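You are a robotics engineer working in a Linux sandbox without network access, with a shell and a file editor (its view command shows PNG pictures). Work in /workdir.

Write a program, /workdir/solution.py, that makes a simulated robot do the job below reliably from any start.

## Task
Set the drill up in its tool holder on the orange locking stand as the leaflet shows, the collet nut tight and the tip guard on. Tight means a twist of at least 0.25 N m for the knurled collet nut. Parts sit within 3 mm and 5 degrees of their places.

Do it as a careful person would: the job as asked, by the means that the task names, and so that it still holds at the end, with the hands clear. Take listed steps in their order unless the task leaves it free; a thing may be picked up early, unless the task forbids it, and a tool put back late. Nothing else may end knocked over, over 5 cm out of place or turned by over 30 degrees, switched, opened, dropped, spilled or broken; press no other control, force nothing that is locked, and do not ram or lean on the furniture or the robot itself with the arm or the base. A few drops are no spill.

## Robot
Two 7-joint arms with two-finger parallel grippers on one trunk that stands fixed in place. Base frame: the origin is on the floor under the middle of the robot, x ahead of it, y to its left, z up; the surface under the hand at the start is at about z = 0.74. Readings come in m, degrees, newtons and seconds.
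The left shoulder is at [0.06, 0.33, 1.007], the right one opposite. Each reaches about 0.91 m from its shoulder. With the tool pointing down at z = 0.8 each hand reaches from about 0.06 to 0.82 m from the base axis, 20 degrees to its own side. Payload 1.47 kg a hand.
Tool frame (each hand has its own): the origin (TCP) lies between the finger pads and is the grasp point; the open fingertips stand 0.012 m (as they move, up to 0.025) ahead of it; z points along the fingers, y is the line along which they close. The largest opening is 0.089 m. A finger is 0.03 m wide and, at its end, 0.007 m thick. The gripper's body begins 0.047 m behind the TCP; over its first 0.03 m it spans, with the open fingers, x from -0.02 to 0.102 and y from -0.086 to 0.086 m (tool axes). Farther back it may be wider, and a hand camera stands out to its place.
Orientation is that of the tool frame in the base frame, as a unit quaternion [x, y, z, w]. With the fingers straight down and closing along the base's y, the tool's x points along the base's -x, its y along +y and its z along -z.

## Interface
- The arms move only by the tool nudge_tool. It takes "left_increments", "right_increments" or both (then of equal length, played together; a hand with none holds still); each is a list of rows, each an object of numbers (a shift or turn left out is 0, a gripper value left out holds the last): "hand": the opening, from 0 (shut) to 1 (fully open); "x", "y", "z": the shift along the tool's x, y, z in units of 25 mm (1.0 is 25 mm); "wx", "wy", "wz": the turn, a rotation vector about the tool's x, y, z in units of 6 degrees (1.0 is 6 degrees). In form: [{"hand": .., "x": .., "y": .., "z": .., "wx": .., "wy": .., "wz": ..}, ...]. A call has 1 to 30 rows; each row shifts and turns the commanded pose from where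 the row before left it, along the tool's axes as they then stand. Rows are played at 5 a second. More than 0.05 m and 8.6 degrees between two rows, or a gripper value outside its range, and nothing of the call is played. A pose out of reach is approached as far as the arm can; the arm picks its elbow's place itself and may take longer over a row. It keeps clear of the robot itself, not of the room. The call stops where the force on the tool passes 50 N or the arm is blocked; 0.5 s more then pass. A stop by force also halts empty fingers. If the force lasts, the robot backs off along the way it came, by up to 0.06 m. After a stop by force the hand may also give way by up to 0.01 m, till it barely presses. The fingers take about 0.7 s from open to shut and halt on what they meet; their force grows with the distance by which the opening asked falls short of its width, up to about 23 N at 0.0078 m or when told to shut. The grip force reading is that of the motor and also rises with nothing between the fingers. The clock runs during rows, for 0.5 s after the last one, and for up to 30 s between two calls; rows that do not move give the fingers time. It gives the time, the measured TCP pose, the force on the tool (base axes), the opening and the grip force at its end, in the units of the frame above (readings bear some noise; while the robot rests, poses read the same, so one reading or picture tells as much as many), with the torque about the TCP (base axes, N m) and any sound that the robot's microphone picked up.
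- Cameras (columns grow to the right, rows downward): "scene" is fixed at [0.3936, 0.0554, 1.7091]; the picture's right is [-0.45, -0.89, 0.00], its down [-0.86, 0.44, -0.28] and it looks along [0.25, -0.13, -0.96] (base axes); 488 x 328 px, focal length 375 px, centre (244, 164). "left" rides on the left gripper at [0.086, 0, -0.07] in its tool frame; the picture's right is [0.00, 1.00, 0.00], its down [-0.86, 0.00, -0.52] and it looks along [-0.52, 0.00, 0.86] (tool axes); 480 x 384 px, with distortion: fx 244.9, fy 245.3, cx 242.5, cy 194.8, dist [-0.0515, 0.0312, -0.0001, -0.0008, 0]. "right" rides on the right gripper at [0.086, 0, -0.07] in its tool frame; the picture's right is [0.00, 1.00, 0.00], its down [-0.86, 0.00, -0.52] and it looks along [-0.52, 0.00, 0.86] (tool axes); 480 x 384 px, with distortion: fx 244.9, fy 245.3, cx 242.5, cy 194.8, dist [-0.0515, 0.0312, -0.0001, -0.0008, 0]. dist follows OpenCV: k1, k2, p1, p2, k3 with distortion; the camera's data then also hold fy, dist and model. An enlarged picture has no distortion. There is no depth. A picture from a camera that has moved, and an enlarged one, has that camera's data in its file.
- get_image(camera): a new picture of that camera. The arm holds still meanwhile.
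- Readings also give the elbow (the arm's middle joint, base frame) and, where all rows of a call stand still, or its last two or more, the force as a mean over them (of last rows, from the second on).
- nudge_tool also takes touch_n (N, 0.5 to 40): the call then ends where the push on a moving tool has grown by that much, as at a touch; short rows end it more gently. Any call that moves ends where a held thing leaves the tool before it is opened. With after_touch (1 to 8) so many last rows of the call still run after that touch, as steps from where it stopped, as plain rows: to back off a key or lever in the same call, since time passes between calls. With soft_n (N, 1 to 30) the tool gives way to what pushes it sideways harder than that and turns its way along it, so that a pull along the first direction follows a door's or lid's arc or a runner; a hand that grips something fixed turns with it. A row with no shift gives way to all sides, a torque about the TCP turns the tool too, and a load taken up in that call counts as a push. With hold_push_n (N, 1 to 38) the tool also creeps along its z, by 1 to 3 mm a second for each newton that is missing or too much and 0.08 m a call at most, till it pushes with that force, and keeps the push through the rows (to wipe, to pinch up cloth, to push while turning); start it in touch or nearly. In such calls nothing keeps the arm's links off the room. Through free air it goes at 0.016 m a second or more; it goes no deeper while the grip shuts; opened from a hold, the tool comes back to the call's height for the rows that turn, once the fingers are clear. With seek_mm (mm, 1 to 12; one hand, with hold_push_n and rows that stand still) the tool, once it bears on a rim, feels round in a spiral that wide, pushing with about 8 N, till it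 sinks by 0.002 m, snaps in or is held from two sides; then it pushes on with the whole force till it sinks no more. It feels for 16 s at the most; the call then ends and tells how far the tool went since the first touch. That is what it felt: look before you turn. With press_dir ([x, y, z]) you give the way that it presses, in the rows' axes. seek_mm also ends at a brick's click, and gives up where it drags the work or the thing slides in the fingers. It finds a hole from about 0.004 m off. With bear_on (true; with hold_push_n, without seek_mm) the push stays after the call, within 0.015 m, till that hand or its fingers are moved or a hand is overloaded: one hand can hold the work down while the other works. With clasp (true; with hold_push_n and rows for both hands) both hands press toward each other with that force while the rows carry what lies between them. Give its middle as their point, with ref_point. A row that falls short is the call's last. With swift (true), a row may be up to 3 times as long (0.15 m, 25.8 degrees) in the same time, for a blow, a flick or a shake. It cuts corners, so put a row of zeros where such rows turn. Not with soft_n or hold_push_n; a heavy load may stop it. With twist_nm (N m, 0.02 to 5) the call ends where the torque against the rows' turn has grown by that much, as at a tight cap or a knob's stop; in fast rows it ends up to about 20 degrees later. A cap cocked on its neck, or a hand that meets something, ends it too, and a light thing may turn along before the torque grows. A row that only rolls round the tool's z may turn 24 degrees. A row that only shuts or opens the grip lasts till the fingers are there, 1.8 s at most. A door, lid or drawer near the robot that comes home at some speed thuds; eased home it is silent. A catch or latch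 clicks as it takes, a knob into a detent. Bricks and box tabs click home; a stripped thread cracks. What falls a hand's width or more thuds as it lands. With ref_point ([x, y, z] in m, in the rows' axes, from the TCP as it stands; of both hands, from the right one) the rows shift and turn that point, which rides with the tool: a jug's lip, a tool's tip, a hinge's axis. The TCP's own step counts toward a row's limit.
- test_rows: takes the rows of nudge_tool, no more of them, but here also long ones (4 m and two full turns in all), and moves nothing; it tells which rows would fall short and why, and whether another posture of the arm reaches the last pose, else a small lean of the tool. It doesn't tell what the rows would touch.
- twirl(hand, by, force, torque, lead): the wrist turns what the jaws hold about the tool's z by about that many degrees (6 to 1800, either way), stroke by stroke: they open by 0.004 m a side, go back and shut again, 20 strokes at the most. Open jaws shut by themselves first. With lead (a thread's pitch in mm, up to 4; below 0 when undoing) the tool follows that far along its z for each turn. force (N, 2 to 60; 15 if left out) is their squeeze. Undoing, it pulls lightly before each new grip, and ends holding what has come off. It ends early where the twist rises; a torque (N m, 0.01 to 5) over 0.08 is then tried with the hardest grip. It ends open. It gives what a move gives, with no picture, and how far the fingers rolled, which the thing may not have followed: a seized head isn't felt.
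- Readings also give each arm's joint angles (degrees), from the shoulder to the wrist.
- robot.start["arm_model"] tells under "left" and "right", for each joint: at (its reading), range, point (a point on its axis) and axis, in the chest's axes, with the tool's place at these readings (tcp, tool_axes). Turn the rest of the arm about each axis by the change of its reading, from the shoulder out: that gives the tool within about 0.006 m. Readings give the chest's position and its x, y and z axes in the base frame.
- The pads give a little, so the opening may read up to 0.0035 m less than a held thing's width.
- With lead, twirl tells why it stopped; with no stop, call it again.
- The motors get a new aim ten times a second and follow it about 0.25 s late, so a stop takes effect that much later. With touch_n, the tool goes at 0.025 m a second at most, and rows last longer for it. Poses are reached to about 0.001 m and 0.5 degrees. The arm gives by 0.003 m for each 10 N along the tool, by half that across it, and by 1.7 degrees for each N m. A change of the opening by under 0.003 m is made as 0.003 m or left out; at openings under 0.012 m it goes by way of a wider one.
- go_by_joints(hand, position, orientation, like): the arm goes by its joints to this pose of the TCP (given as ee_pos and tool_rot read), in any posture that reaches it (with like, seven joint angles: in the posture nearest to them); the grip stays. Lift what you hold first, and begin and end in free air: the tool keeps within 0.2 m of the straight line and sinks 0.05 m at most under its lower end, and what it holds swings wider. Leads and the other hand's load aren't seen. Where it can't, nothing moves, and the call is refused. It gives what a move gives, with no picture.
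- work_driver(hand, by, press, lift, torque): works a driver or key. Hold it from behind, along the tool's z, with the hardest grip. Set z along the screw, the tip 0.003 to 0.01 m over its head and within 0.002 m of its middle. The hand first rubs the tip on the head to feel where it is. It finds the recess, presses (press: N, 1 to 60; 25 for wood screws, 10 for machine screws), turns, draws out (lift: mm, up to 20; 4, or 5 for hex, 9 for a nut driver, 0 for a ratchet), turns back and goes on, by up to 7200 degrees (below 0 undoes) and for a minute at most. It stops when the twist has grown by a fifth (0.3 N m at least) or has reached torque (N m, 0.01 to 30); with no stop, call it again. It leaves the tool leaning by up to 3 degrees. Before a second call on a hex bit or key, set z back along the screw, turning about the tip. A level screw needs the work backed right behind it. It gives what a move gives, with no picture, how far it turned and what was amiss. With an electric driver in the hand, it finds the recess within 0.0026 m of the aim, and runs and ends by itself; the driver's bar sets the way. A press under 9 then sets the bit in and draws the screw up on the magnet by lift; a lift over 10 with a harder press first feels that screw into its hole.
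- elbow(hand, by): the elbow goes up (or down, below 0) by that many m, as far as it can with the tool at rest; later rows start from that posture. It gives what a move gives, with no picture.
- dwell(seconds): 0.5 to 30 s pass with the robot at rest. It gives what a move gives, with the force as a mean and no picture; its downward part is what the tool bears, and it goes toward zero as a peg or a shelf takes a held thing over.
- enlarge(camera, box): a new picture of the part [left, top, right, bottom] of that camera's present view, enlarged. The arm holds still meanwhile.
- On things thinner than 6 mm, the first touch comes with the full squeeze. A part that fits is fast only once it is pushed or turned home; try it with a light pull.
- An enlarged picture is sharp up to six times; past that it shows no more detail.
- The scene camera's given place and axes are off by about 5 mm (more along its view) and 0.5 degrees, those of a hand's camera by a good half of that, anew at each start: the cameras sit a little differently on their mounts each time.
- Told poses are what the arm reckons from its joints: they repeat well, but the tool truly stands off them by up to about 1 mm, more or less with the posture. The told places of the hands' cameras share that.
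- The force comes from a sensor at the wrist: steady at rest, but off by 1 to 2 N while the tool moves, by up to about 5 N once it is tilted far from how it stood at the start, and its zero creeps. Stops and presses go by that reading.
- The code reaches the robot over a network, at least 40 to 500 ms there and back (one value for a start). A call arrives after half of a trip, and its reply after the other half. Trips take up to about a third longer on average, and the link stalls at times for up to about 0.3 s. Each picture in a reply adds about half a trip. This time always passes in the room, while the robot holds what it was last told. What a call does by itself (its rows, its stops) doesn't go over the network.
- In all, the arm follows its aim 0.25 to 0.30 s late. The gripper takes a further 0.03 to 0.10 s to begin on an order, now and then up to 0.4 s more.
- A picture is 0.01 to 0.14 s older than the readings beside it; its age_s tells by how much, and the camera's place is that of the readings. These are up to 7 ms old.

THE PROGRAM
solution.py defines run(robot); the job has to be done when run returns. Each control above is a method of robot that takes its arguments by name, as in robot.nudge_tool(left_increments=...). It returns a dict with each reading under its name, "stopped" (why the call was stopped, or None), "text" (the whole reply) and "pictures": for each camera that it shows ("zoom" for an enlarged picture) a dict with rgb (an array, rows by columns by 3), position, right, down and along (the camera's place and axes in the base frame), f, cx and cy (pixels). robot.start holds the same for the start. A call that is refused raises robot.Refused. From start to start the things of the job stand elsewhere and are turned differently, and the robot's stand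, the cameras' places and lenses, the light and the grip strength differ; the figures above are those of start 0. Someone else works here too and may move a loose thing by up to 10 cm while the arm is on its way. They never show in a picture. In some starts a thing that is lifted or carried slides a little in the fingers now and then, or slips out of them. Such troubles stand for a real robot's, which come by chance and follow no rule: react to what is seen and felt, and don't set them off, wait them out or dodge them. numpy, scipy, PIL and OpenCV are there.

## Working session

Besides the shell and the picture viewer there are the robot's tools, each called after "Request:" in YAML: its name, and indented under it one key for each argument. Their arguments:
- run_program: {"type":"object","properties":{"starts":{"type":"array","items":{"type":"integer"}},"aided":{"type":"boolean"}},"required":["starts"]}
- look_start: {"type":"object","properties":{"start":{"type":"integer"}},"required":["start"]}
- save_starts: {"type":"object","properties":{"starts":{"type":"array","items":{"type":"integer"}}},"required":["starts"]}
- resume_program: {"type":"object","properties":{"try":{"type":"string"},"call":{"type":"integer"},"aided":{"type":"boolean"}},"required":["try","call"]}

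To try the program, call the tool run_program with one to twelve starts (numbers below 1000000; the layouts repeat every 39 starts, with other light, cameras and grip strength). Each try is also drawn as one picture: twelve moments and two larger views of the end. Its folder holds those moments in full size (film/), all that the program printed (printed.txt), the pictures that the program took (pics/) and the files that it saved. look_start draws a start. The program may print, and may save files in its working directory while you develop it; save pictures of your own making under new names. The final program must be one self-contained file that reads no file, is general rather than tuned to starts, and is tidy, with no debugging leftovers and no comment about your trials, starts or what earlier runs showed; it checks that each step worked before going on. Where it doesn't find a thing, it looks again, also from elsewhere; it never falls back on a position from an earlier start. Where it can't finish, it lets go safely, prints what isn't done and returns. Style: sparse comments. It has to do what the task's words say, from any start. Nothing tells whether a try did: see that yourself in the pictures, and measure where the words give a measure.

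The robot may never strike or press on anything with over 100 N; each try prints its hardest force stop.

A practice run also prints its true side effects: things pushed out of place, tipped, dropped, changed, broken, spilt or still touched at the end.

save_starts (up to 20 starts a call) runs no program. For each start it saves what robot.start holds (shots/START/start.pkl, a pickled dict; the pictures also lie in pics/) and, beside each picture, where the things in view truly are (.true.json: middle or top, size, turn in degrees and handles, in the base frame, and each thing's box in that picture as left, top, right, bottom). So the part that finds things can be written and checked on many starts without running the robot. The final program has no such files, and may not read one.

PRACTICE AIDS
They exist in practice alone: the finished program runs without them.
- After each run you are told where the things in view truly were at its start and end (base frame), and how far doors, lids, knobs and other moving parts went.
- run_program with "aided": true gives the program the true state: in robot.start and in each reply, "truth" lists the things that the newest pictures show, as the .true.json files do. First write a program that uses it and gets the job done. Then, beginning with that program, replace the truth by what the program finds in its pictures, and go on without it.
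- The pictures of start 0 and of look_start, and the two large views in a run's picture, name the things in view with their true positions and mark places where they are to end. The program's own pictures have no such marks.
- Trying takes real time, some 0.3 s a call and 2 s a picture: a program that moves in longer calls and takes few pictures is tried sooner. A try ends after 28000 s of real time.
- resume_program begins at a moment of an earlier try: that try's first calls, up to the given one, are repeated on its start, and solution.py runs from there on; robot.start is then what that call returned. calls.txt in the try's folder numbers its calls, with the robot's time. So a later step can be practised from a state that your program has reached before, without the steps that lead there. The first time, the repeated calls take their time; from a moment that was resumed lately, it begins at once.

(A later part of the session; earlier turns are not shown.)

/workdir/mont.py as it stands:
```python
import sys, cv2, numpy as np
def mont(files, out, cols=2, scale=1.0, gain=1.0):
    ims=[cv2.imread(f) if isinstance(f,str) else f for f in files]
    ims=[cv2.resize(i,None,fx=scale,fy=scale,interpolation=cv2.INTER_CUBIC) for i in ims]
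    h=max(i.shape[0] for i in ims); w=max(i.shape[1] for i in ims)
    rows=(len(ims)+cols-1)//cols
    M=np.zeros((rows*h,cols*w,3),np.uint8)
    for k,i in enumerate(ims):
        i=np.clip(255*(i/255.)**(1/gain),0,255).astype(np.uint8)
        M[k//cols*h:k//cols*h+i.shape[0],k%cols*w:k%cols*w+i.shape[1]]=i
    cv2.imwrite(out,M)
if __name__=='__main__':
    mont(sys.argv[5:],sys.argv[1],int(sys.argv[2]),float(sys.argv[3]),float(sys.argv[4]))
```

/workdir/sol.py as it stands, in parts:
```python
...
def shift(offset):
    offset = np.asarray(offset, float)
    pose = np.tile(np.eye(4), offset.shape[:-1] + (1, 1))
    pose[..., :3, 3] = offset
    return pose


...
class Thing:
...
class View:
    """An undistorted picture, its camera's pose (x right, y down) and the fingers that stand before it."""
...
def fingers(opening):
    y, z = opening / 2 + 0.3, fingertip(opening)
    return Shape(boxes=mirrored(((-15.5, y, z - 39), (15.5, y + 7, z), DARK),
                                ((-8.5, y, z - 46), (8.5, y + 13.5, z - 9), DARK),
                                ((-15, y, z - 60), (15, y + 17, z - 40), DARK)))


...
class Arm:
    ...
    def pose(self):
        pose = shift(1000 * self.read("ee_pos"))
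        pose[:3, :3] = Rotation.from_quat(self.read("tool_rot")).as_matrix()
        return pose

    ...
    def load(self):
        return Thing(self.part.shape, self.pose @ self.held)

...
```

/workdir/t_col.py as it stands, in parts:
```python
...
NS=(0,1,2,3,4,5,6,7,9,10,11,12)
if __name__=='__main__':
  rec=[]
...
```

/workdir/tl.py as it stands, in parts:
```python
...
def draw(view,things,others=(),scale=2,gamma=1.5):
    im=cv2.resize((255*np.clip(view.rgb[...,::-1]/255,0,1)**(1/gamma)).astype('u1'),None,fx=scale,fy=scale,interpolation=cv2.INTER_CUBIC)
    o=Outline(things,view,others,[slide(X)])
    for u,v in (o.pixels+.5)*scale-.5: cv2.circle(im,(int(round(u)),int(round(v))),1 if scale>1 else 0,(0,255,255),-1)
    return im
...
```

```bash
cd /workdir && ls runs/011_start8 | wc -l && head -c 15000 runs/011_start8/log.txt | cut -c1-190
```

```text
180
[1 t2]   go_by l [ 474.8  126.2 1111.4] F [0.5, -0.2, 0.6] w88.8   
[2 t5]   go_by l [ 551.4  189.3 1120. ] F [0.9, -0.4, 0.8] w88.8   
[3 t7]   go_by r [ 475.8 -186.9 1128.8] F [-0.2, 0.1, 0.1] w88.8   
[4 t10]   go_by r [ 551.3 -189.2 1121. ] F [-0.8, -0.1, 0.3] w88.8   
[11 t11] VIEW 1 survey left lens [ 86.7  -0.6 -69.9]
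[11 t11]     fit look_round 1 None [ 549.9  188.3 1128. ] d [ 1.4 -1.   2. ] 0.0deg q0.63 
[11 t11] VIEW 2 survey left lens [ 84.5  -1.6 -68.6]
[18 t13] VIEW 3 survey right lens [ 86.    0.5 -69.4]
[18 t13]     fit look_round 3 None [ 550.5 -193.1 1131.5] d [ 2.2 -3.9  4.4] 0.0deg q0.63 
[18 t13] VIEW 4 survey right lens [ 82.2  -3.4 -66.3]
[18 t13] FIND leaflet [998.5 -81.8 832.6] [ 0.5 -0.   0.9]  4.6s
[18 t13] FIND orange stand [ 627.3 -100.   783.5] [0. 0. 1.]  3.4s
[18 t13] FIND blue stand [626.7  68.9 779. ] [0. 0. 1.]  1.6s
[18 t13] FIND drill rack [ 687.3 -300.7  754. ] [0. 0. 1.]  6.7s
[18 t13] FIND tool holder [ 458.9 -121.5  761.5] [0. 1. 0.] TRUTH err [-0.1 -0.5 -0.5] tilt 90 est 90.0 10.0s
[18 t13]     fit refine 4 DRILL [ 687.7 -273.9  786.5] d [ 0.5 -0.7  0. ] 0.0deg q0.42 TRUTH err [-2.3  1.1  0.5] tilt 0 est 0.0
[18 t13] FIND collet nut [752.8 -86.4 753. ] [0. 0. 1.] TRUTH err [-0.2 -0.4  0. ] tilt 0 est 0.0 0.9s
[18 t13] FIND marking ring [367.7 -70.2 746. ] [0. 0. 1.] TRUTH err [-3.3 -0.2  0. ] tilt 0 est 0.0 0.8s
[18 t13] FIND tip guard [ 515.9 -133.8  764. ] [0. 0. 1.] TRUTH err [-2.1  0.2  0. ] tilt 0 est 0.0 0.7s
[18 t13] FIND collet [766.7 258.7 753. ] [ 0.1 -1.   0. ] TRUTH err [319.7  92.7  -7. ] tilt 0 est 90.0 10.1s
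[18 t13] PLAN tool holder right cost 6.5/0.8 lean 70 tip [ 7.5 -0.  14.3] yaw 85 open 58 6.5s
[19 t46]   go_by l [ 350.7  429.3 1069.9] F [0.4, 0.2, 0.0] w88.8   
[20 t48]   go_by r [447.4 -68.5 830.7] F [0.0, -0.3, 0.3] w88.8   
[21 t49]   nudge r [447.6 -68.7 831. ] F [0.1, -0.1, 0.1] w58.0   
[23 t50] VIEW 5 install>take>look_closely right lens [ 82.2  -3.4 -66.3]
[23 t50]     fit refine 5 STAND [627.8 -99.4 783.5] d [0.4 0.6 0. ] 1.2deg q0.57 
[23 t50]     fit refine 5 RACK [ 688.3 -301.8  754. ] d [ 1.  -1.1  0. ] 0.9deg q0.48 
[23 t50]     fit refine 5 RING [370.5 -71.3 746. ] d [ 2.8 -1.   0. ] 0.0deg q0.70 TRUTH err [-0.5 -1.3  0. ] tilt 0 est 0.0
[23 t50]     fit refine 5 GUARD [ 517.2 -134.1  764. ] d [ 1.3 -0.2  0. ] 0.0deg q0.52 TRUTH err [-0.8 -0.1  0. ] tilt 0 est 0.0
[23 t50]     fit refine 5 HOLDER [ 458.4 -122.8  761.5] d [-0.6 -1.3  0. ] 0.0deg q0.55 TRUTH err [-0.6 -1.8 -0.5] tilt 90 est 90.0
[23 t50] PLAN tool holder right cost 6.5/0.8 lean 70 tip [ 7.5 -0.  14.3] yaw 85 open 58 0.0s
[24 t52]   nudge r [446.7 -69.5 830.9] F [0.3, -0.1, 0.1] w58.0   
[25 t54]   nudge r [453.4 -84.1 794.2] F [-0.1, 0.0, 0.4] w58.0 {'touch_n': 4}  
[26 t55]   nudge r [457.2 -90.4 775.7] F [0.3, 0.0, 0.1] w58.0 {'touch_n': 4}  
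[27 t57]   nudge r [456.8 -90.3 775.8] F [0.2, 0.2, -0.1] w45.6   
[28 t60]   nudge r [456.9 -90.7 886.4] F [-0.1, 0.0, -5.7] w45.6   
[28 t60] STATION cost 4.2 [ 625.5 -113.7  841.9] fall 0.0 [ 13.  71. -29.  69. -78. -87.  46.]
[29 t62]   go_by r [697.7 -48.5 942.8] F [-0.7, -0.2, -5.2] w45.6   
[30 t64]   go_by r [747.6 -48.4 984.8] F [-0.7, -0.3, -5.4] w45.6   
[31 t67]   go_by r [ 625.8 -113.7  946.8] F [-0.8, -0.1, -5.1] w45.6   
[33 t68] VIEW 6 install>insert>aim right lens [ 82.2  -3.4 -66.3]
[33 t68]     fit measure_load 6 HOLDER [628.2 -98.5 914.2] d [ 0.1  0.9 -0.2] 0.2deg q0.48 TRUTH err [ 0.2  0.5 -2.8] tilt 0 est 0.3
[33 t68]     fit measure_stand 6 STAND [ 629.6 -100.6  783.5] d [ 1.9 -1.3  0. ] 1.1deg q0.58 
[34 t70]   nudge r [ 626.9 -115.6  927.1] F [-0.7, -0.1, -5.3] w45.6 {'touch_n': 5}  
[35 t70]   nudge r [ 627.1 -116.2  927.1] F [-1.0, 0.0, -5.0] w45.6 {'touch_n': 5}  
[36 t71]   nudge r [ 626.6 -115.9  926.8] F [-0.8, -0.1, -5.4] w45.6 {'touch_n': 5}  
[37 t72]   nudge r [ 627.2 -116.   927.5] F [-1.0, -0.2, -5.4] w45.6 {'touch_n': 5}  
[39 t73] VIEW 7 install>insert>aim right lens [ 82.2  -3.4 -66.3]
[39 t73]     fit measure_load 7 HOLDER [ 629.7 -101.   894. ] d [-0.   0.  -0.6] 0.1deg q0.51 TRUTH err [-0.3  0.  -3. ] tilt 0 est 0.3
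[39 t73]     fit measure_stand 7 STAND [ 629.7 -101.1  783.5] d [ 0.1 -0.4  0. ] 0.1deg q0.54 
[39 t73] STATION cost 3.2 [ 627.  -116.3  842.7] fall 0.0 [  9.  69. -22.  71. -82. -84.  45.]
[40 t75]   nudge r [ 627.4 -116.3  918.5] F [-1.2, 0.0, -5.5] w45.6 {'touch_n': 8}  
[41 t77]   nudge r [ 627.1 -116.7  899.2] F [-1.0, 0.2, -5.4] w45.6 {'touch_n': 8}  
[42 t80]   nudge r [ 627.4 -116.5  879.4] F [-1.0, -0.3, -5.3] w45.6 {'touch_n': 8}  
[43 t82]   nudge r [ 627.3 -115.   859.6] F [-0.6, -0.4, -5.4] w45.6 {'touch_n': 8}  
[44 t84]   nudge r [ 627.  -115.6  840. ] F [-0.8, 2.1, -4.3] w45.6 {'touch_n': 8}  
[44 t84] LOWER True
[45 t85]   nudge r [ 627.1 -116.   840.1] F [-1.0, 0.0, 0.2] w58.0   
[46 t87]   nudge r [ 617.  -172.5  861.2] F [-1.0, 0.2, 0.0] w58.0   
[48 t88] VIEW 8 install>height_of right lens [ 82.2  -3.4 -66.3]
[48 t88]     fit measure_stand 8 STAND [ 629.5 -101.   783.5] d [-0.2  0.1  0. ] 0.3deg q0.56 
[48 t88]     fit height_of 8 HOLDER [ 629.5 -101.   807.5] d [ 0.  0. -2.] 0.0deg q0.52 TRUTH err [-0.5  0.  -1.5] tilt 0 est 0.0
[48 t88] HEIGHT_OF 77.49667342638384
[48 t88] PLAN marking ring right cost 3.6/0.6 lean 0 tip [ 0. -0.  3.] yaw 40 open 57.5 0.5s
[49 t90]   go_by r [ 616.9 -172.6  951.2] F [-1.3, -0.2, 0.1] w58.0   
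[50 t92]   go_by r [700.5 -47.8 982.2] F [-0.5, -0.4, 0.6] w58.0   
[51 t94]   go_by r [370.4 -71.3 826.2] F [0.0, 0.0, -0.3] w58.0   
[53 t95] VIEW 9 install>take>look_closely right lens [ 82.2  -3.4 -66.3]
[53 t95]     fit refine 9 RING [370.3 -70.5 746. ] d [-0.2  0.8  0. ] 0.0deg q0.71 TRUTH err [-0.7 -0.5  0. ] tilt 0 est 0.0
[53 t95] PLAN marking ring right cost 3.6/0.6 lean 0 tip [ 0. -0.  3.] yaw 40 open 57.5 0.1s
[54 t96]   nudge r [369.7 -70.8 827.2] F [-0.2, -0.2, -0.1] w58.0   
[55 t98]   nudge r [370.6 -70.  785.5] F [-0.3, -0.2, 0.2] w58.0 {'touch_n': 4}  
[56 t99]   nudge r [370.4 -69.7 786.9] F [-0.1, 0.0, -0.1] w58.0 {'touch_n': 4}  
[57 t100]   nudge r [370.2 -71.2 785.7] F [-0.1, 0.0, -0.3] w58.0 {'touch_n': 4}  
[58 t101]   nudge r [370.5 -71.  786.5] F [0.1, 0.0, -0.4] w58.0 {'touch_n': 4}  
[59 t102]   nudge r [370.3 -70.8 766.1] F [-0.3, -0.3, -0.3] w58.0 {'touch_n': 4}  
[60 t104]   nudge r [370.4 -70.6 766.3] F [-0.1, -0.3, -0.1] w44.9   
[61 t106]   nudge r [370.1 -70.8 877. ] F [-0.1, 0.1, -0.5] w44.9   
[61 t106] STATION cost 2.3 [ 629.5 -101.   866.3] fall 2.0 [21. 33.  2. 88. -1. 59.  3.]
[62 t108]   go_by r [504.3 -59.5 911.7] F [-0.1, -0.4, -0.3] w44.9   
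[63 t109]   go_by r [ 630.3 -101.6  923.7] F [-0.3, -0.4, -0.1] w44.9   
[65 t110] VIEW 10 install>insert>aim right lens [ 82.2  -3.4 -66.3]
[65 t110]     fit measure_load 10 RING [ 629.7 -101.2  902.6] d [-0.2 -0.1 -0.8] 0.2deg q0.59 TRUTH err [-0.3 -1.2 -0.4] tilt 0 est 0.1
[65 t110]     fit measure_stand 10 STAND [ 629.4 -101.4  783.5] d [-0.1 -0.4  0. ] 0.2deg q0.45 
[66 t112]   nudge r [ 629.  -101.3  903.3] F [-0.2, -0.3, -0.8] w44.9 {'touch_n': 5}  
[67 t113]   nudge r [ 629.7 -100.6  904.1] F [-0.3, -0.1, -0.3] w44.9 {'touch_n': 5}  
[68 t114]   nudge r [ 629.5 -102.3  903.8] F [-0.2, -0.2, -0.6] w44.9 {'touch_n': 5}  
[69 t115]   nudge r [ 629.6 -100.7  905.2] F [-0.2, 0.2, -0.4] w44.9 {'touch_n': 5}  
[71 t116] VIEW 11 install>insert>aim right lens [ 82.2  -3.4 -66.3]
[71 t116]     fit measure_load 11 RING [ 629.4 -100.8  883.8] d [-0.1 -0.  -0.1] 0.1deg q0.61 TRUTH err [-0.6 -0.8 -1.2] tilt 1 est 0.4
[71 t116]     fit measure_stand 11 STAND [ 629.2 -101.   783.5] d [-0.2  0.4  0. ] 0.0deg q0.45 
[72 t117]   nudge r [ 629.5 -100.9  903.8] F [-0.2, 0.0, -0.3] w44.9 {'touch_n': 5}  
[73 t118]   nudge r [ 629.6 -101.   904. ] F [-0.2, 0.1, -0.3] w44.9 {'touch_n': 5}  
[75 t119] VIEW 12 install>insert>aim right lens [ 82.2  -3.4 -66.3]
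[75 t119]     fit measure_load 12 RING [ 629.3 -100.9  882.6] d [-0.1 -0.  -0.1] 0.1deg q0.62 TRUTH err [-0.7 -0.9 -1.4] tilt 1 est 0.3
[75 t119]     fit measure_stand 12 STAND [ 629.3 -101.1  783.5] d [ 0.  -0.1  0. ] 0.1deg q0.44 
[75 t119] STATION cost 1.9 [ 629.5 -101.   867.3] fall 2.0 [21. 33.  1. 89. -1. 58.  3.]
[76 t121]   nudge r [ 630.1 -101.7  896.1] F [-0.3, 0.0, -0.2] w44.9 {'touch_n': 5}  
[77 t122]   nudge r [ 628.7 -101.   880.5] F [-0.4, -0.4, -0.1] w44.9 {'touch_n': 5}  
[78 t124]   nudge r [ 629.2 -100.9  868. ] F [-0.1, -0.7, 0.1] w44.9 {'touch_n': 5}  
[78 t124] LOWER True
[79 t125]   nudge r [ 629.1 -100.9  867.9] F [-0.3, -0.4, 0.0] w57.6   
[80 t127]   nudge r [ 629.5 -100.9  928.2] F [0.1, -0.2, -0.5] w57.6   
[82 t128] VIEW 13 install>height_of right lens [ 82.2  -3.4 -66.3]
[82 t128]     fit measure_stand 13 STAND [ 629.3 -101.3  783.5] d [ 0.  -0.2  0. ] 0.1deg q0.44 
[82 t128]     fit height_of 13 RING [ 629.3 -101.3  843.9] d [ 0.   0.  -0.1] 0.0deg q0.52 TRUTH err [-0.7 -0.3 -0.1] tilt 0 est 0.0
[82 t128] HEIGHT_OF 97.91250257343722
[82 t128] PLAN collet left cost 14.8/1.3 lean 90 tip [ 8. -0. 41.] yaw -84 open 38 3.7s
[83 t134]   go_by r [ 529.4 -316.9 1042.4] F [-0.2, -0.2, -0.2] w57.6   
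[84 t135]   go_by r [ 350.1 -430.2 1070.1] F [0.1, 0.0, -0.3] w57.6   
[85 t137]   go_by l [ 589.5  382.8 1017.2] F [0.8, -0.3, 0.3] w88.8   
[86 t139]   go_by l [754.  237.3 828.1] F [0.7, -0.5, 0.2] w88.8   
[87 t141]   nudge l [755.2 236.5 828.3] F [0.8, -0.2, 0.4] w38.0   
[89 t142] VIEW 14 install>take>look_closely left lens [ 84.5  -1.6 -68.6]
[89 t142]     fit refine 14 COLLET [768.  259.1 753. ] d [1.4 0.4 0. ] 0.0deg q0.21 TRUTH err [321.   93.1  -7. ] tilt 0 est 90.0
[90 t144]   go_by l [ 676.5  197.2 1006.7] F [1.4, -0.3, 0.7] w38.0   
[91 t146]   go_by l [ 551.3  188.1 1123. ] F [1.6, -0.5, 0.8] w38.0   
[92 t147]   nudge l [ 552.6  188.4 1121.8] F [1.5, -0.4, 0.8] w88.4   
[93 t149]   go_by r [ 552.8 -193.8 1125.1] F [-0.1, 0.1, 0.2] w57.6   
[94 t151]   nudge r [ 553.6 -193.4 1125.3] F [-0.6, 0.0, 0.3] w88.8   
[101 t152] VIEW 15 install>take>look_closely>survey left lens [ 84.5  -1.6 -68.6]
[108 t154] VIEW 16 install>take>look_closely>survey right lens [ 82.2  -3.4 -66.3]
[108 t154]     fit refine 16 STAND [ 626.8 -100.3  783.5] d [-2.5  0.9  0. ] 0.6deg q0.63 
[108 t154]     fit refine 15 OTHER_STAND [629.9  69.7 779. ] d [3.2 0.8 0. ] 0.5deg q0.58 
[108 t154]     fit refine 16 RACK [ 687.  -301.3  754. ] d [-1.3  0.5  0. ] 1.0deg q0.44 
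[108 t154]     fit refine 16 DRILL [ 687.3 -274.5  786.5] d [-0.4 -0.6  0. ] 0.0deg q0.37 TRUTH err [-2.7  0.5  0.5] tilt 0 est 0.0
[108 t154]     fit refine 16 NUT [749.  -86.2 753. ] d [-3.8  0.2  0. ] 0.0deg q0.54 TRUTH err [-4.  -0.2  0. ] tilt 0 est 0.0
[108 t154]     fit refine 16 GUARD [ 515.4 -134.3  764. ] d [-1.8 -0.3  0. ] 0.0deg q0.56 TRUTH err [-2.6 -0.3  0. ] tilt 0 est 0.0
[108 t154] FIND collet [766.6 259.  753. ] [ 0.1 -1.   0. ] TRUTH err [319.6  93.   -7. ] tilt 0 est 90.0 10.1s
[108 t154] PLAN collet left cost 14.8/1.3 lean 90 tip [ 8. -0. 41.] yaw -84 open 38 0.1s
[109 t168]   go_by r [ 349.7 -430.4 1070.1] F [-0.3, -0.4, -0.4] w88.8   
[110 t170]   go_by l [ 678.   197.5 1006.5] F [0.8, -0.3, 0.8] w88.4   
[111 t172]   go_by l [756.  236.4 828.6] F [0.7, -0.2, 0.2] w88.4   
[112 t173]   nudge l [755.7 236.7 828.9] F [0.7, -0.2, 0.5] w38.4   
[114 t174] VIEW 17 install>take>look_closely left lens [ 84.5  -1.6 -68.6]
[114 t174]     fit refine 17 COLLET [768.  259.4 753. ] d [1.4 0.5 0. ] 0.1deg q0.23 TRUTH err [321.   93.4  -7. ] tilt 0 est 90.0
[115 t176]   go_by l [ 676.7  196.9 1007.2] F [1.2, -0.3, 0.4] w38.4   
[116 t177]   go_by l [ 551.8  188.3 1121.9] F [1.1, -0.2, 1.0] w38.4   
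[117 t179]   nudge l [ 552.   188.2 1122.1] F [1.3, -0.2, 0.8] w88.8   
[118 t180]   go_by r [ 553.6 -192.6 1124.9] F [-0.6, 0.1, 0.2] w88.8   
[125 t181] VIEW 18 install>take>look_closely>survey left lens [ 84.5  -1.6 -68.6]
[132 t183] VIEW 19 install>take>look_closely>survey right lens [ 82.2  -3.4 -66.3]
[132 t183]     fit refine 19 STAND [ 626.7 -100.3  783.5] d [-0.1  0.   0. ] 0.1deg q0.61 
[132 t183]     fit refine 18 OTHER_STAND [630.   69.4 779. ] d [ 0.1 -0.3  0. ] 0.2deg q0.57 
[132 t183]     fit refine 19 RACK [ 687.1 -301.3  754. ] d [0.1 0.1 0. ] 0.1deg q0.41 
[132 t183]     fit refine 19 DRILL [ 687.4 -274.8  786.5] d [ 0.1 -0.2  0. ] 0.0deg q0.37 TRUTH err [-2.6  0.2  0.5] tilt 0 est 0.0
[132 t183]     fit refine 19 NUT [749.  -86.3 753. ] d [-0.  -0.1  0. ] 0.0deg q0.54 TRUTH err [-4.  -0.3  0. ] tilt 0 est 0.0
[132 t183]     fit refine 19 GUARD [ 515.3 -134.4  764. ] d [-0.1 -0.   0. ] 0.0deg q0.57 TRUTH err [-2.7 -0.4  0. ] tilt 0 est 0.0
[132 t183] FIND collet [766.6 258.6 753. ] [ 0.1 -1.   0. ] TRUTH err [319.6  92.6  -7. ] tilt 0 est 90.0 9.1s
[132 t183] PLAN collet left cost 14.8/1.3 lean 90 tip [ 8. -0. 41.] yaw -84 open 38 0.1s
[133 t197]   go_by r [ 350.  -429.8 1069.7] F [-0.1, -0.1, 0.0] w88.8   
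[134 t198]   go_by l [ 677.7  198.2 1006.6] F [1.0, -0.6, 0.8] w88.8   
[135 t200]   go_by l [755.1 236.7 828.3] F [0.3, 0.3, 0.3] w88.8   
[136 t201]   nudge l [755.1 236.7 828.6] F [0.7, -0.2, 0.6] w38.0   
[138 t202] VIEW 20 install>take>look_closely left lens [ 84.5  -1.6 -68.6]
[138 t202]     fit refine 20 COLLET [767.6 259.5 753. ] d [1.  0.9 0. ] 0.1deg q0.22 TRUTH err [320.6  93.5  -7. ] tilt 0 est 90.0
[139 t204]   go_by l [ 676.7  197.1 1007.2] F [1.1, -0.4, 0.9] w38.0   
[140 t206]   go_by l [ 552.5  188.2 1122. ] F [1.4, -0.3, 0.9] w38.0   
[141 t207]   nudge l [ 552.4  188.2 1122. ] F [1.4, -0.3, 0.9] w88.8   
[142 t209]   go_by r [ 554.5 -191.9 1125.1] F [-0.3, -0.2, 0.0] w88.8   
[149 t210] VIEW 21 install>take>look_closely>survey left lens [ 84.5  -1.6 -68.6]
[156 t212] VIEW 22 install>take>look_closely>survey right lens [ 82.2  -3.4 -66.3]
[156 t212]     fit refine 22 STAND [ 627.  -100.6  783.5] d [ 0.3 -0.3  0. ] 0.0deg q0.61 
[156 t212]     fit refine 21 OTHER_STAND [629.9  69.7 779. ] d [-0.1  0.3  0. ] 0.0deg q0.59 
[156 t212]     fit refine 22 RACK [ 687.3 -301.4  754. ] d [ 0.2 -0.2  0. ] 0.3deg q0.36 
[156 t212]     fit refine 22 DRILL [ 687.5 -274.6  786.5] d [0.1 0.1 0. ] 0.0deg q0.37 TRUTH err [-2.5  0.4  0.5] tilt 0 est 0.0
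[156 t212]     fit refine 22 NUT [749.1 -86.5 753. ] d [ 0.2 -0.2  0. ] 0.0deg q0.56 TRUTH err [-3.9 -0.5  0. ] tilt 0 est 0.0
[156 t212]     fit refine 22 GUARD [ 515.6 -134.7  764. ] d [ 0.3 -0.3  0. ] 0.0deg q0.57 TRUTH err [-2.4 -0.7  0. ] tilt 0 est 0.0
[156 t212] FIND collet [766.6 258.9 753. ] [ 0.1 -1.   0. ] TRUTH err [319.6  92.9  -7. ] tilt 0 est 90.0 10.6s
[156 t212] PLAN collet left cost 14.8/1.3 lean 90 tip [ 8. -0. 41.] yaw -84 open 38 0.1s
[157 t226]   go_by r [ 350.9 -429.8 1070. ] F [-0.1, 0.0, 0.1] w88.8   
[158 t228]   go_by l [ 677.   197.4 1006.1] F [0.8, -0.3, 0.7] w88.8   
[159 t229]   go_by l [756.3 236.4 829.5] F [0.7, -0.3, 0.5] w88.8   
[160 t231]   nudge l [756.  236.3 828.7] F [0.6, -0.1, 0.4] w37.6   
[162 t232] VIEW 23 install>take>look_closely left lens [ 84.5  -1.6 -68.6]
[162 t232]     fit refine 23 COLLET [767.9 259.2 753. ] d [1.3 0.3 0. 
```

```bash
cd /workdir && cat > vw.py <<'EOF'
from tl import *
import sol
def getview(run,n):
    d=load(f'runs/{run}/v{n:03d}.pkl')
    v=View(d['pic'],d['cam'],d['tint'],[Thing(fingers(d['opening']),d['tool'])])
    th={k:Thing(getattr(sol,s),p) for k,(s,p) in d['things'].items()}
    for s,h in d['seated'].items(): th[s]=Thing(getattr(sol,s),th['orange stand'].pose@shift(h*Z))
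    if d['held']: th['held']=Thing(getattr(sol,d['held'][0]),d['tool']@d['held'][1])
    return v,th,d
def plain(v,scale=1,gamma=1.5): return cv2.resize((255*np.clip(v.rgb[...,::-1]/255,0,1)**(1/gamma)).astype('u1'),None,fx=scale,fy=scale,interpolation=cv2.INTER_CUBIC)
if __name__=='__main__':
    run=sys.argv[1];ims=[];mode=sys.argv[2]
    for n in map(int,sys.argv[3:]):
        v,th,d=getview(run,n);sc=min(1.3,650/v.size[0])
        im=draw(v,list(th.values()),scale=sc) if th and mode=='o' else plain(v,sc)
        cv2.putText(im,f"{n} {d['stack'].split('>')[-1]}",(4,16),0,.55,(255,255,255),1);ims.append(im[:520])
    mont(ims,'v/vw.png',3)
EOF
grep -n -E "TROUBLE|PLAN|STATION|HEIGHT|LOWER|twirl|TEXT|REFUSED" runs/011_start8/log.txt | grep -v "collet left cost 14.8" | awk 'NR>9' | cut -c1-200 | head -32; grep -E "VIEW" runs/011_start8/log.txt | grep -v survey | awk '{print $4,$5}' | sed 's/install>//' | tr '\n' ';' | cut -c1-1500
```

```text
97:[75 t119] STATION cost 1.9 [ 629.5 -101.   867.3] fall 2.0 [21. 33.  1. 89. -1. 58.  3.]
101:[78 t124] LOWER True
107:[82 t128] HEIGHT_OF 97.91250257343722
230:[228 t296] TROUBLE install>take the collet could not be made out
244:[246 t315] PLAN collet right cost 9.2/1.0 lean 0 tip [ 0. -0. 24.] yaw 50 open 38 18.1s
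250:[251 t341] PLAN collet right cost 9.2/1.0 lean 0 tip [ 0. -0. 24.] yaw 50 open 38 0.1s
256:[256 t350] STATION cost 3.0 [627.1 -99.9 901. ] fall 8.0 [19. 31.  4. 86. -2. 64.  3.]
277:[273 t366] STATION cost 2.5 [ 629.2 -101.3  902.1] fall 8.0 [20. 31.  2. 85. -1. 64.  3.]
280:[275 t370] LOWER True
286:[279 t374] HEIGHT_OF 103.67135598423397
287:[279 t374] PLAN drill right cost 3.2/0.9 lean 0 tip [ 0. -0. 50.] yaw 10 open 24 1.5s
293:[283 t380] PLAN drill right cost 3.2/0.9 lean 0 tip [ 0. -0. 50.] yaw 0 open 24 0.1s
299:[288 t390] STATION cost 0.8 [ 628.5 -101.4  918.8] fall 0.0 [19. 30.  3. 84. -2. 66.  3.]
308:[294 t395] STATION cost 0.7 [ 628.7 -101.4  920.1] fall 0.0 [19. 30.  3. 84. -2. 65.  3.]
312:[297 t401] LOWER True
318:[301 t405] HEIGHT_OF 102.9393910975084
319:[301 t405] PLAN collet nut right cost 4.4/1.5 lean 8 tip [ 1.1 -0.   6.1] yaw 50 open 54.6 0.8s
326:[306 t411] PLAN collet nut right cost 4.7/1.6 lean 8 tip [ 1.1 -0.   6.1] yaw 50 open 54.6 0.1s
332:[311 t420] STATION cost 1.1 [ 626.9 -103.   897.9] fall 0.0 [19. 25.  4. 98. -2. 49.  3.]
345:[321 t429] STATION cost 1.0 [ 626.2 -102.4  898.8] fall 0.0 [21. 24.  2. 99. -1. 48.  3.]
350:[325 t438] LOWER True
356:[329 t442] HEIGHT_OF 125.67326470734008
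362:[333 t447] HEIGHT_OF 127.07951984353201
366:[337 t516]   twirl r [ 629.  -100.9  893.1] F [-0.4, -0.2, 0.1] w64.4   {'fingers rolled': 1070.0, 'strokes': 7}
367:[338 t562]   twirl r [ 629.2 -101.2  892.3] F [-0.5, -0.3, -0.1] w64.0  the twist at the wrist rose to the torque asked for {'fingers rolled': 394.0, 'strokes': 5}
368:[338 t562] TEXT clock: 562.2 | left_ee_pos: [0.3501, 0.4301, 1.0699] | left_tool_rot: [1.0, -0.002, -0.001, 0.001] | left_contact_force: [-0.3, 0.0, 0.8] | left_mean force: [-0.35, -0.02, 0.82] | 
374:[342 t566] HEIGHT_OF 120.4789091837481
375:[342 t566] PLAN tip guard right cost 3.2/0.7 lean 0 tip [ 0. -0.  8.] yaw 50 open 31 2.9s
381:[347 t574] PLAN tip guard right cost 3.2/0.7 lean 0 tip [ 0. -0.  8.] yaw 50 open 31 0.1s
387:[352 t583] STATION cost 2.4 [ 628.4 -101.6  920.4] fall 0.0 [19. 30.  4. 84. -2. 66.  3.]
405:[366 t596] STATION cost 2.4 [ 628.1 -101.5  922.9] fall 0.0 [19. 29.  3. 86. -2. 64.  3.]
409:[369 t602] LOWER True
5 take>look_closely;6 insert>aim;7 insert>aim;8 height_of;9 take>look_closely;10 insert>aim;11 insert>aim;12 insert>aim;13 height_of;14 take>look_closely;17 take>look_closely;20 take>look_closely;23 take>look_closely;26 take>look_closely;29 take>look_closely;34 take>look_closely;35 insert>aim;36 insert>aim;37 insert>aim;38 height_of;39 take>look_closely;40 insert>aim;41 insert>aim;42 height_of;43 take>look_closely;44 insert>aim;45 insert>aim;46 height_of;47 tighten>height_of;48 tighten>height_of;49 take>look_closely;50 insert>aim;51 insert>aim;52 insert>aim;53 height_of;56 take>look_closely;59 take>look_closely;62 take>look_closely;65 take>look_closely;68 take>look_closely;71 take>look_closely;76 take>look_closely;79 take>look_closely;82 take>look_closely;85 take>look_closely;88 take>look_closely;91 take>look_closely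;96 take>look_closely;99 take>look_closely;102 take>look_closely;105 take>look_closely;108 take>look_closely;111 take>look_closely;116 take>look_closely;119 take>look_closely;122 take>look_closely;125 take>look_closely;128 take>look_closely;131 take>look_closely;136 take>look_closely;139 take>look_closely;142 take>look_closely;145 take>look_closely;148 take>look_closely;151 take>look_closely;156 take>look_closely;159 take>look_closely;162 take>look_closely;165 take>look_closely;168 take>look_closely;171 take>look_closely;
```

```bash
cd /workdir && ls && wc -l src/* && cat build.py dbg.py
```

```text
build.py
dbg.py
fing.py
lib0.py
mont.py
pics
pk.py
runs
shots
sol.py
solution.py
src
st.py
start0
t_col.py
t_pad.py
t_plan.py
t_search.py
tl.py
v
vw.py
   66 src/a_geometry.py
  195 src/b_shapes.py
  249 src/c_vision.py
  242 src/d_arm.py
  184 src/e_plan.py
  437 src/f_job.py
 1373 total
import glob,sys
src=''.join(open(f).read() for f in sorted(glob.glob('/workdir/src/[a-y]_*.py')))
open('/workdir/sol.py','w').write(src.rstrip()+'\n')
if len(sys.argv)>1:
    open('/workdir/solution.py','w').write(src.rstrip()+'\n'+''.join('\n\n'+open(f).read() for f in sys.argv[1:] if f!='final'))
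# ---- development logging
import pickle, sys, time, traceback
np.set_printoptions(precision=1, suppress=True, linewidth=200)
_L = open("log.txt", "w"); _S = dict(n=0, calls=0, job=None, truth=[], t0=time.time(), clock=0)
_NAMES = {v: k for k, v in list(globals().items()) if isinstance(v, Shape)}
def _log(*a):
    print(f"[{_S['calls']} t{_S['clock']:.0f}]", *a, file=_L, flush=True)
def _stack():
    return ">".join(f.name for f in traceback.extract_stack() if hasattr(Job, f.name) and f.name not in ("work", "persist"))
class _Spy:
    def __init__(s, r): s._r = r; s.start = r.start; s.Refused = r.Refused
    def __getattr__(s, name):
        def f(**kw):
            _S["calls"] += 1
            try: r = getattr(s._r, name)(**kw)
            except s._r.Refused as e:
                _log("REFUSED", name, e); raise
            _S["clock"] = r.get("clock", _S["clock"])
            if r.get("truth"): _S["truth"] = r["truth"]
            h = kw.get("hand") or ("left" if "left_increments" in kw else "right" if "right_increments" in kw else None)
            if h:
                extra = {k: v for k, v in r.items() if not k.startswith(("left", "right", "chest")) and k not in ("text", "pictures", "stopped", "truth", "clock") and "allow a turn" not in k}
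                _log(" ", name[:5], h[0], np.array(r[h + "_ee_pos"]) * 1e3, "F", r[h + "_contact_force"], "w%.1f" % (r[h + "_grip_width"] * 1e3),
                     {k: v for k, v in kw.items() if k in ("touch_n", "seek_mm")} or "", r["stopped"] or "", extra or "")
                if r["stopped"] and "as much as was asked" not in r["stopped"]: _log("TEXT", r["text"][:300].replace("\n", " | "))
            return r
        return f
_view0 = Arm.view
def _view(self, picture):
    v = _view0(self, picture); job = _S["job"]; _S["n"] += 1; v.n = _S["n"]
    pic = dict(picture, rgb=np.clip(picture["rgb"] * min(1, 255 / picture["rgb"].max()) + .5, 0, 255).astype("u1"))
    pickle.dump(dict(pic=pic, cam=v.pose, tint=self.tint, tool=self.pose, opening=self.opening, hand=self.hand, stack=_stack(), truth=_S["truth"],
                     things={k: (_NAMES[t.shape], t.pose) for k, t in job.things.items()}, seated={_NAMES[p.shape]: h for p, h in job.seated.items()},
                     held=(_NAMES[self.part.shape], self.held) if self.part else None), open(f"v{v.n:03d}.pkl", "wb"))
    _log(f"VIEW {v.n}", _stack(), self.hand, "lens", self.lens)
    return v
Arm.view = _view
def _true(shape):
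    key = {"HOLDER": "holder", "RING": "ring", "COLLET": "collet", "DRILL": "bit", "NUT": "nut", "GUARD": "guard"}.get(_NAMES.get(shape))
    return next((t for t in _S["truth"] if key and t["name"].endswith(key)), None)
def _err(th):
    t = _true(th.shape)
    return "" if not t else f"TRUTH err {th.middle - np.array(t['centre']) * 1e3} tilt {t['tilt']} est {angle(th.pose[:3, 2], Z):.1f}"
_fit0 = fit_edges
def fit_edges(things, views, motions, spans, others=(), sigmas=None):
    m, q = _fit0(things, views, motions, spans, others, sigmas)
    caller = [f.name for f in traceback.extract_stack()[-4:-1]]
    if "search" not in caller and "find" not in caller and "<genexpr>" not in caller:
        th = things[-1].moved(m)
        _log("    fit", caller[-1], getattr(views[0], "n", ""), _NAMES.get(th.shape), th.middle, "d", th.middle - things[-1].middle, "%.1fdeg" % np.degrees(Rotation.from_matrix(m[:3, :3]).magnitude()), "q%.2f" % q, _err(th))
    return m, q
def _wrap(name):
    f0 = getattr(Job, name)
    def f(self, *a, **k):
        t = time.time(); r = f0(self, *a, **k)
        if name == "plan":
            if r is None: _log("PLAN none", a[0].name)
            else:
                H = r.grasp.tool; T = r.pick.tool
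                _log("PLAN", a[0].name, r.arm.hand, "cost %.1f/%.1f" % (r.cost, r.pick.cost), "lean %.0f" % (angle(H[:3, 2], -Z) * np.sign(H[2, 0])), "tip", carry(H, fingertip(a[0].width) * Z), "yaw %.0f" % np.degrees(np.arctan2(T[1, 0], T[0, 0])), "open", r.pick.opening, "%.1fs" % (time.time() - t))
        elif name == "find":
            th = self.things.get(a[0]); _log("FIND", a[0], th and th.middle, th and th.pose[:3, 2], th and _err(th), "%.1fs" % (time.time() - t))
        elif name == "station": _log("STATION", "cost %.1f" % r.cost, r.tool[:3, 3], "fall", r.fall, r.joints.round())
        else: _log(name.upper(), r)
        return r
    setattr(Job, name, f)
for _n in ("plan", "find", "station", "height_of", "lower"): _wrap(_n)
_init0 = Trouble.__init__
def _tinit(self, msg):
    _init0(self, msg); _log("TROUBLE", _stack(), msg)
Trouble.__init__ = _tinit
def run(robot):
    job = _S["job"] = Job(_Spy(robot))
    try:
        undone = job.work(); job.finish()
    except Exception:
        _log(traceback.format_exc()); raise
    print("Not done: " + ", ".join(undone) if undone else "The drill is set up.", "real %.0f s" % (time.time() - _S["t0"]))
```

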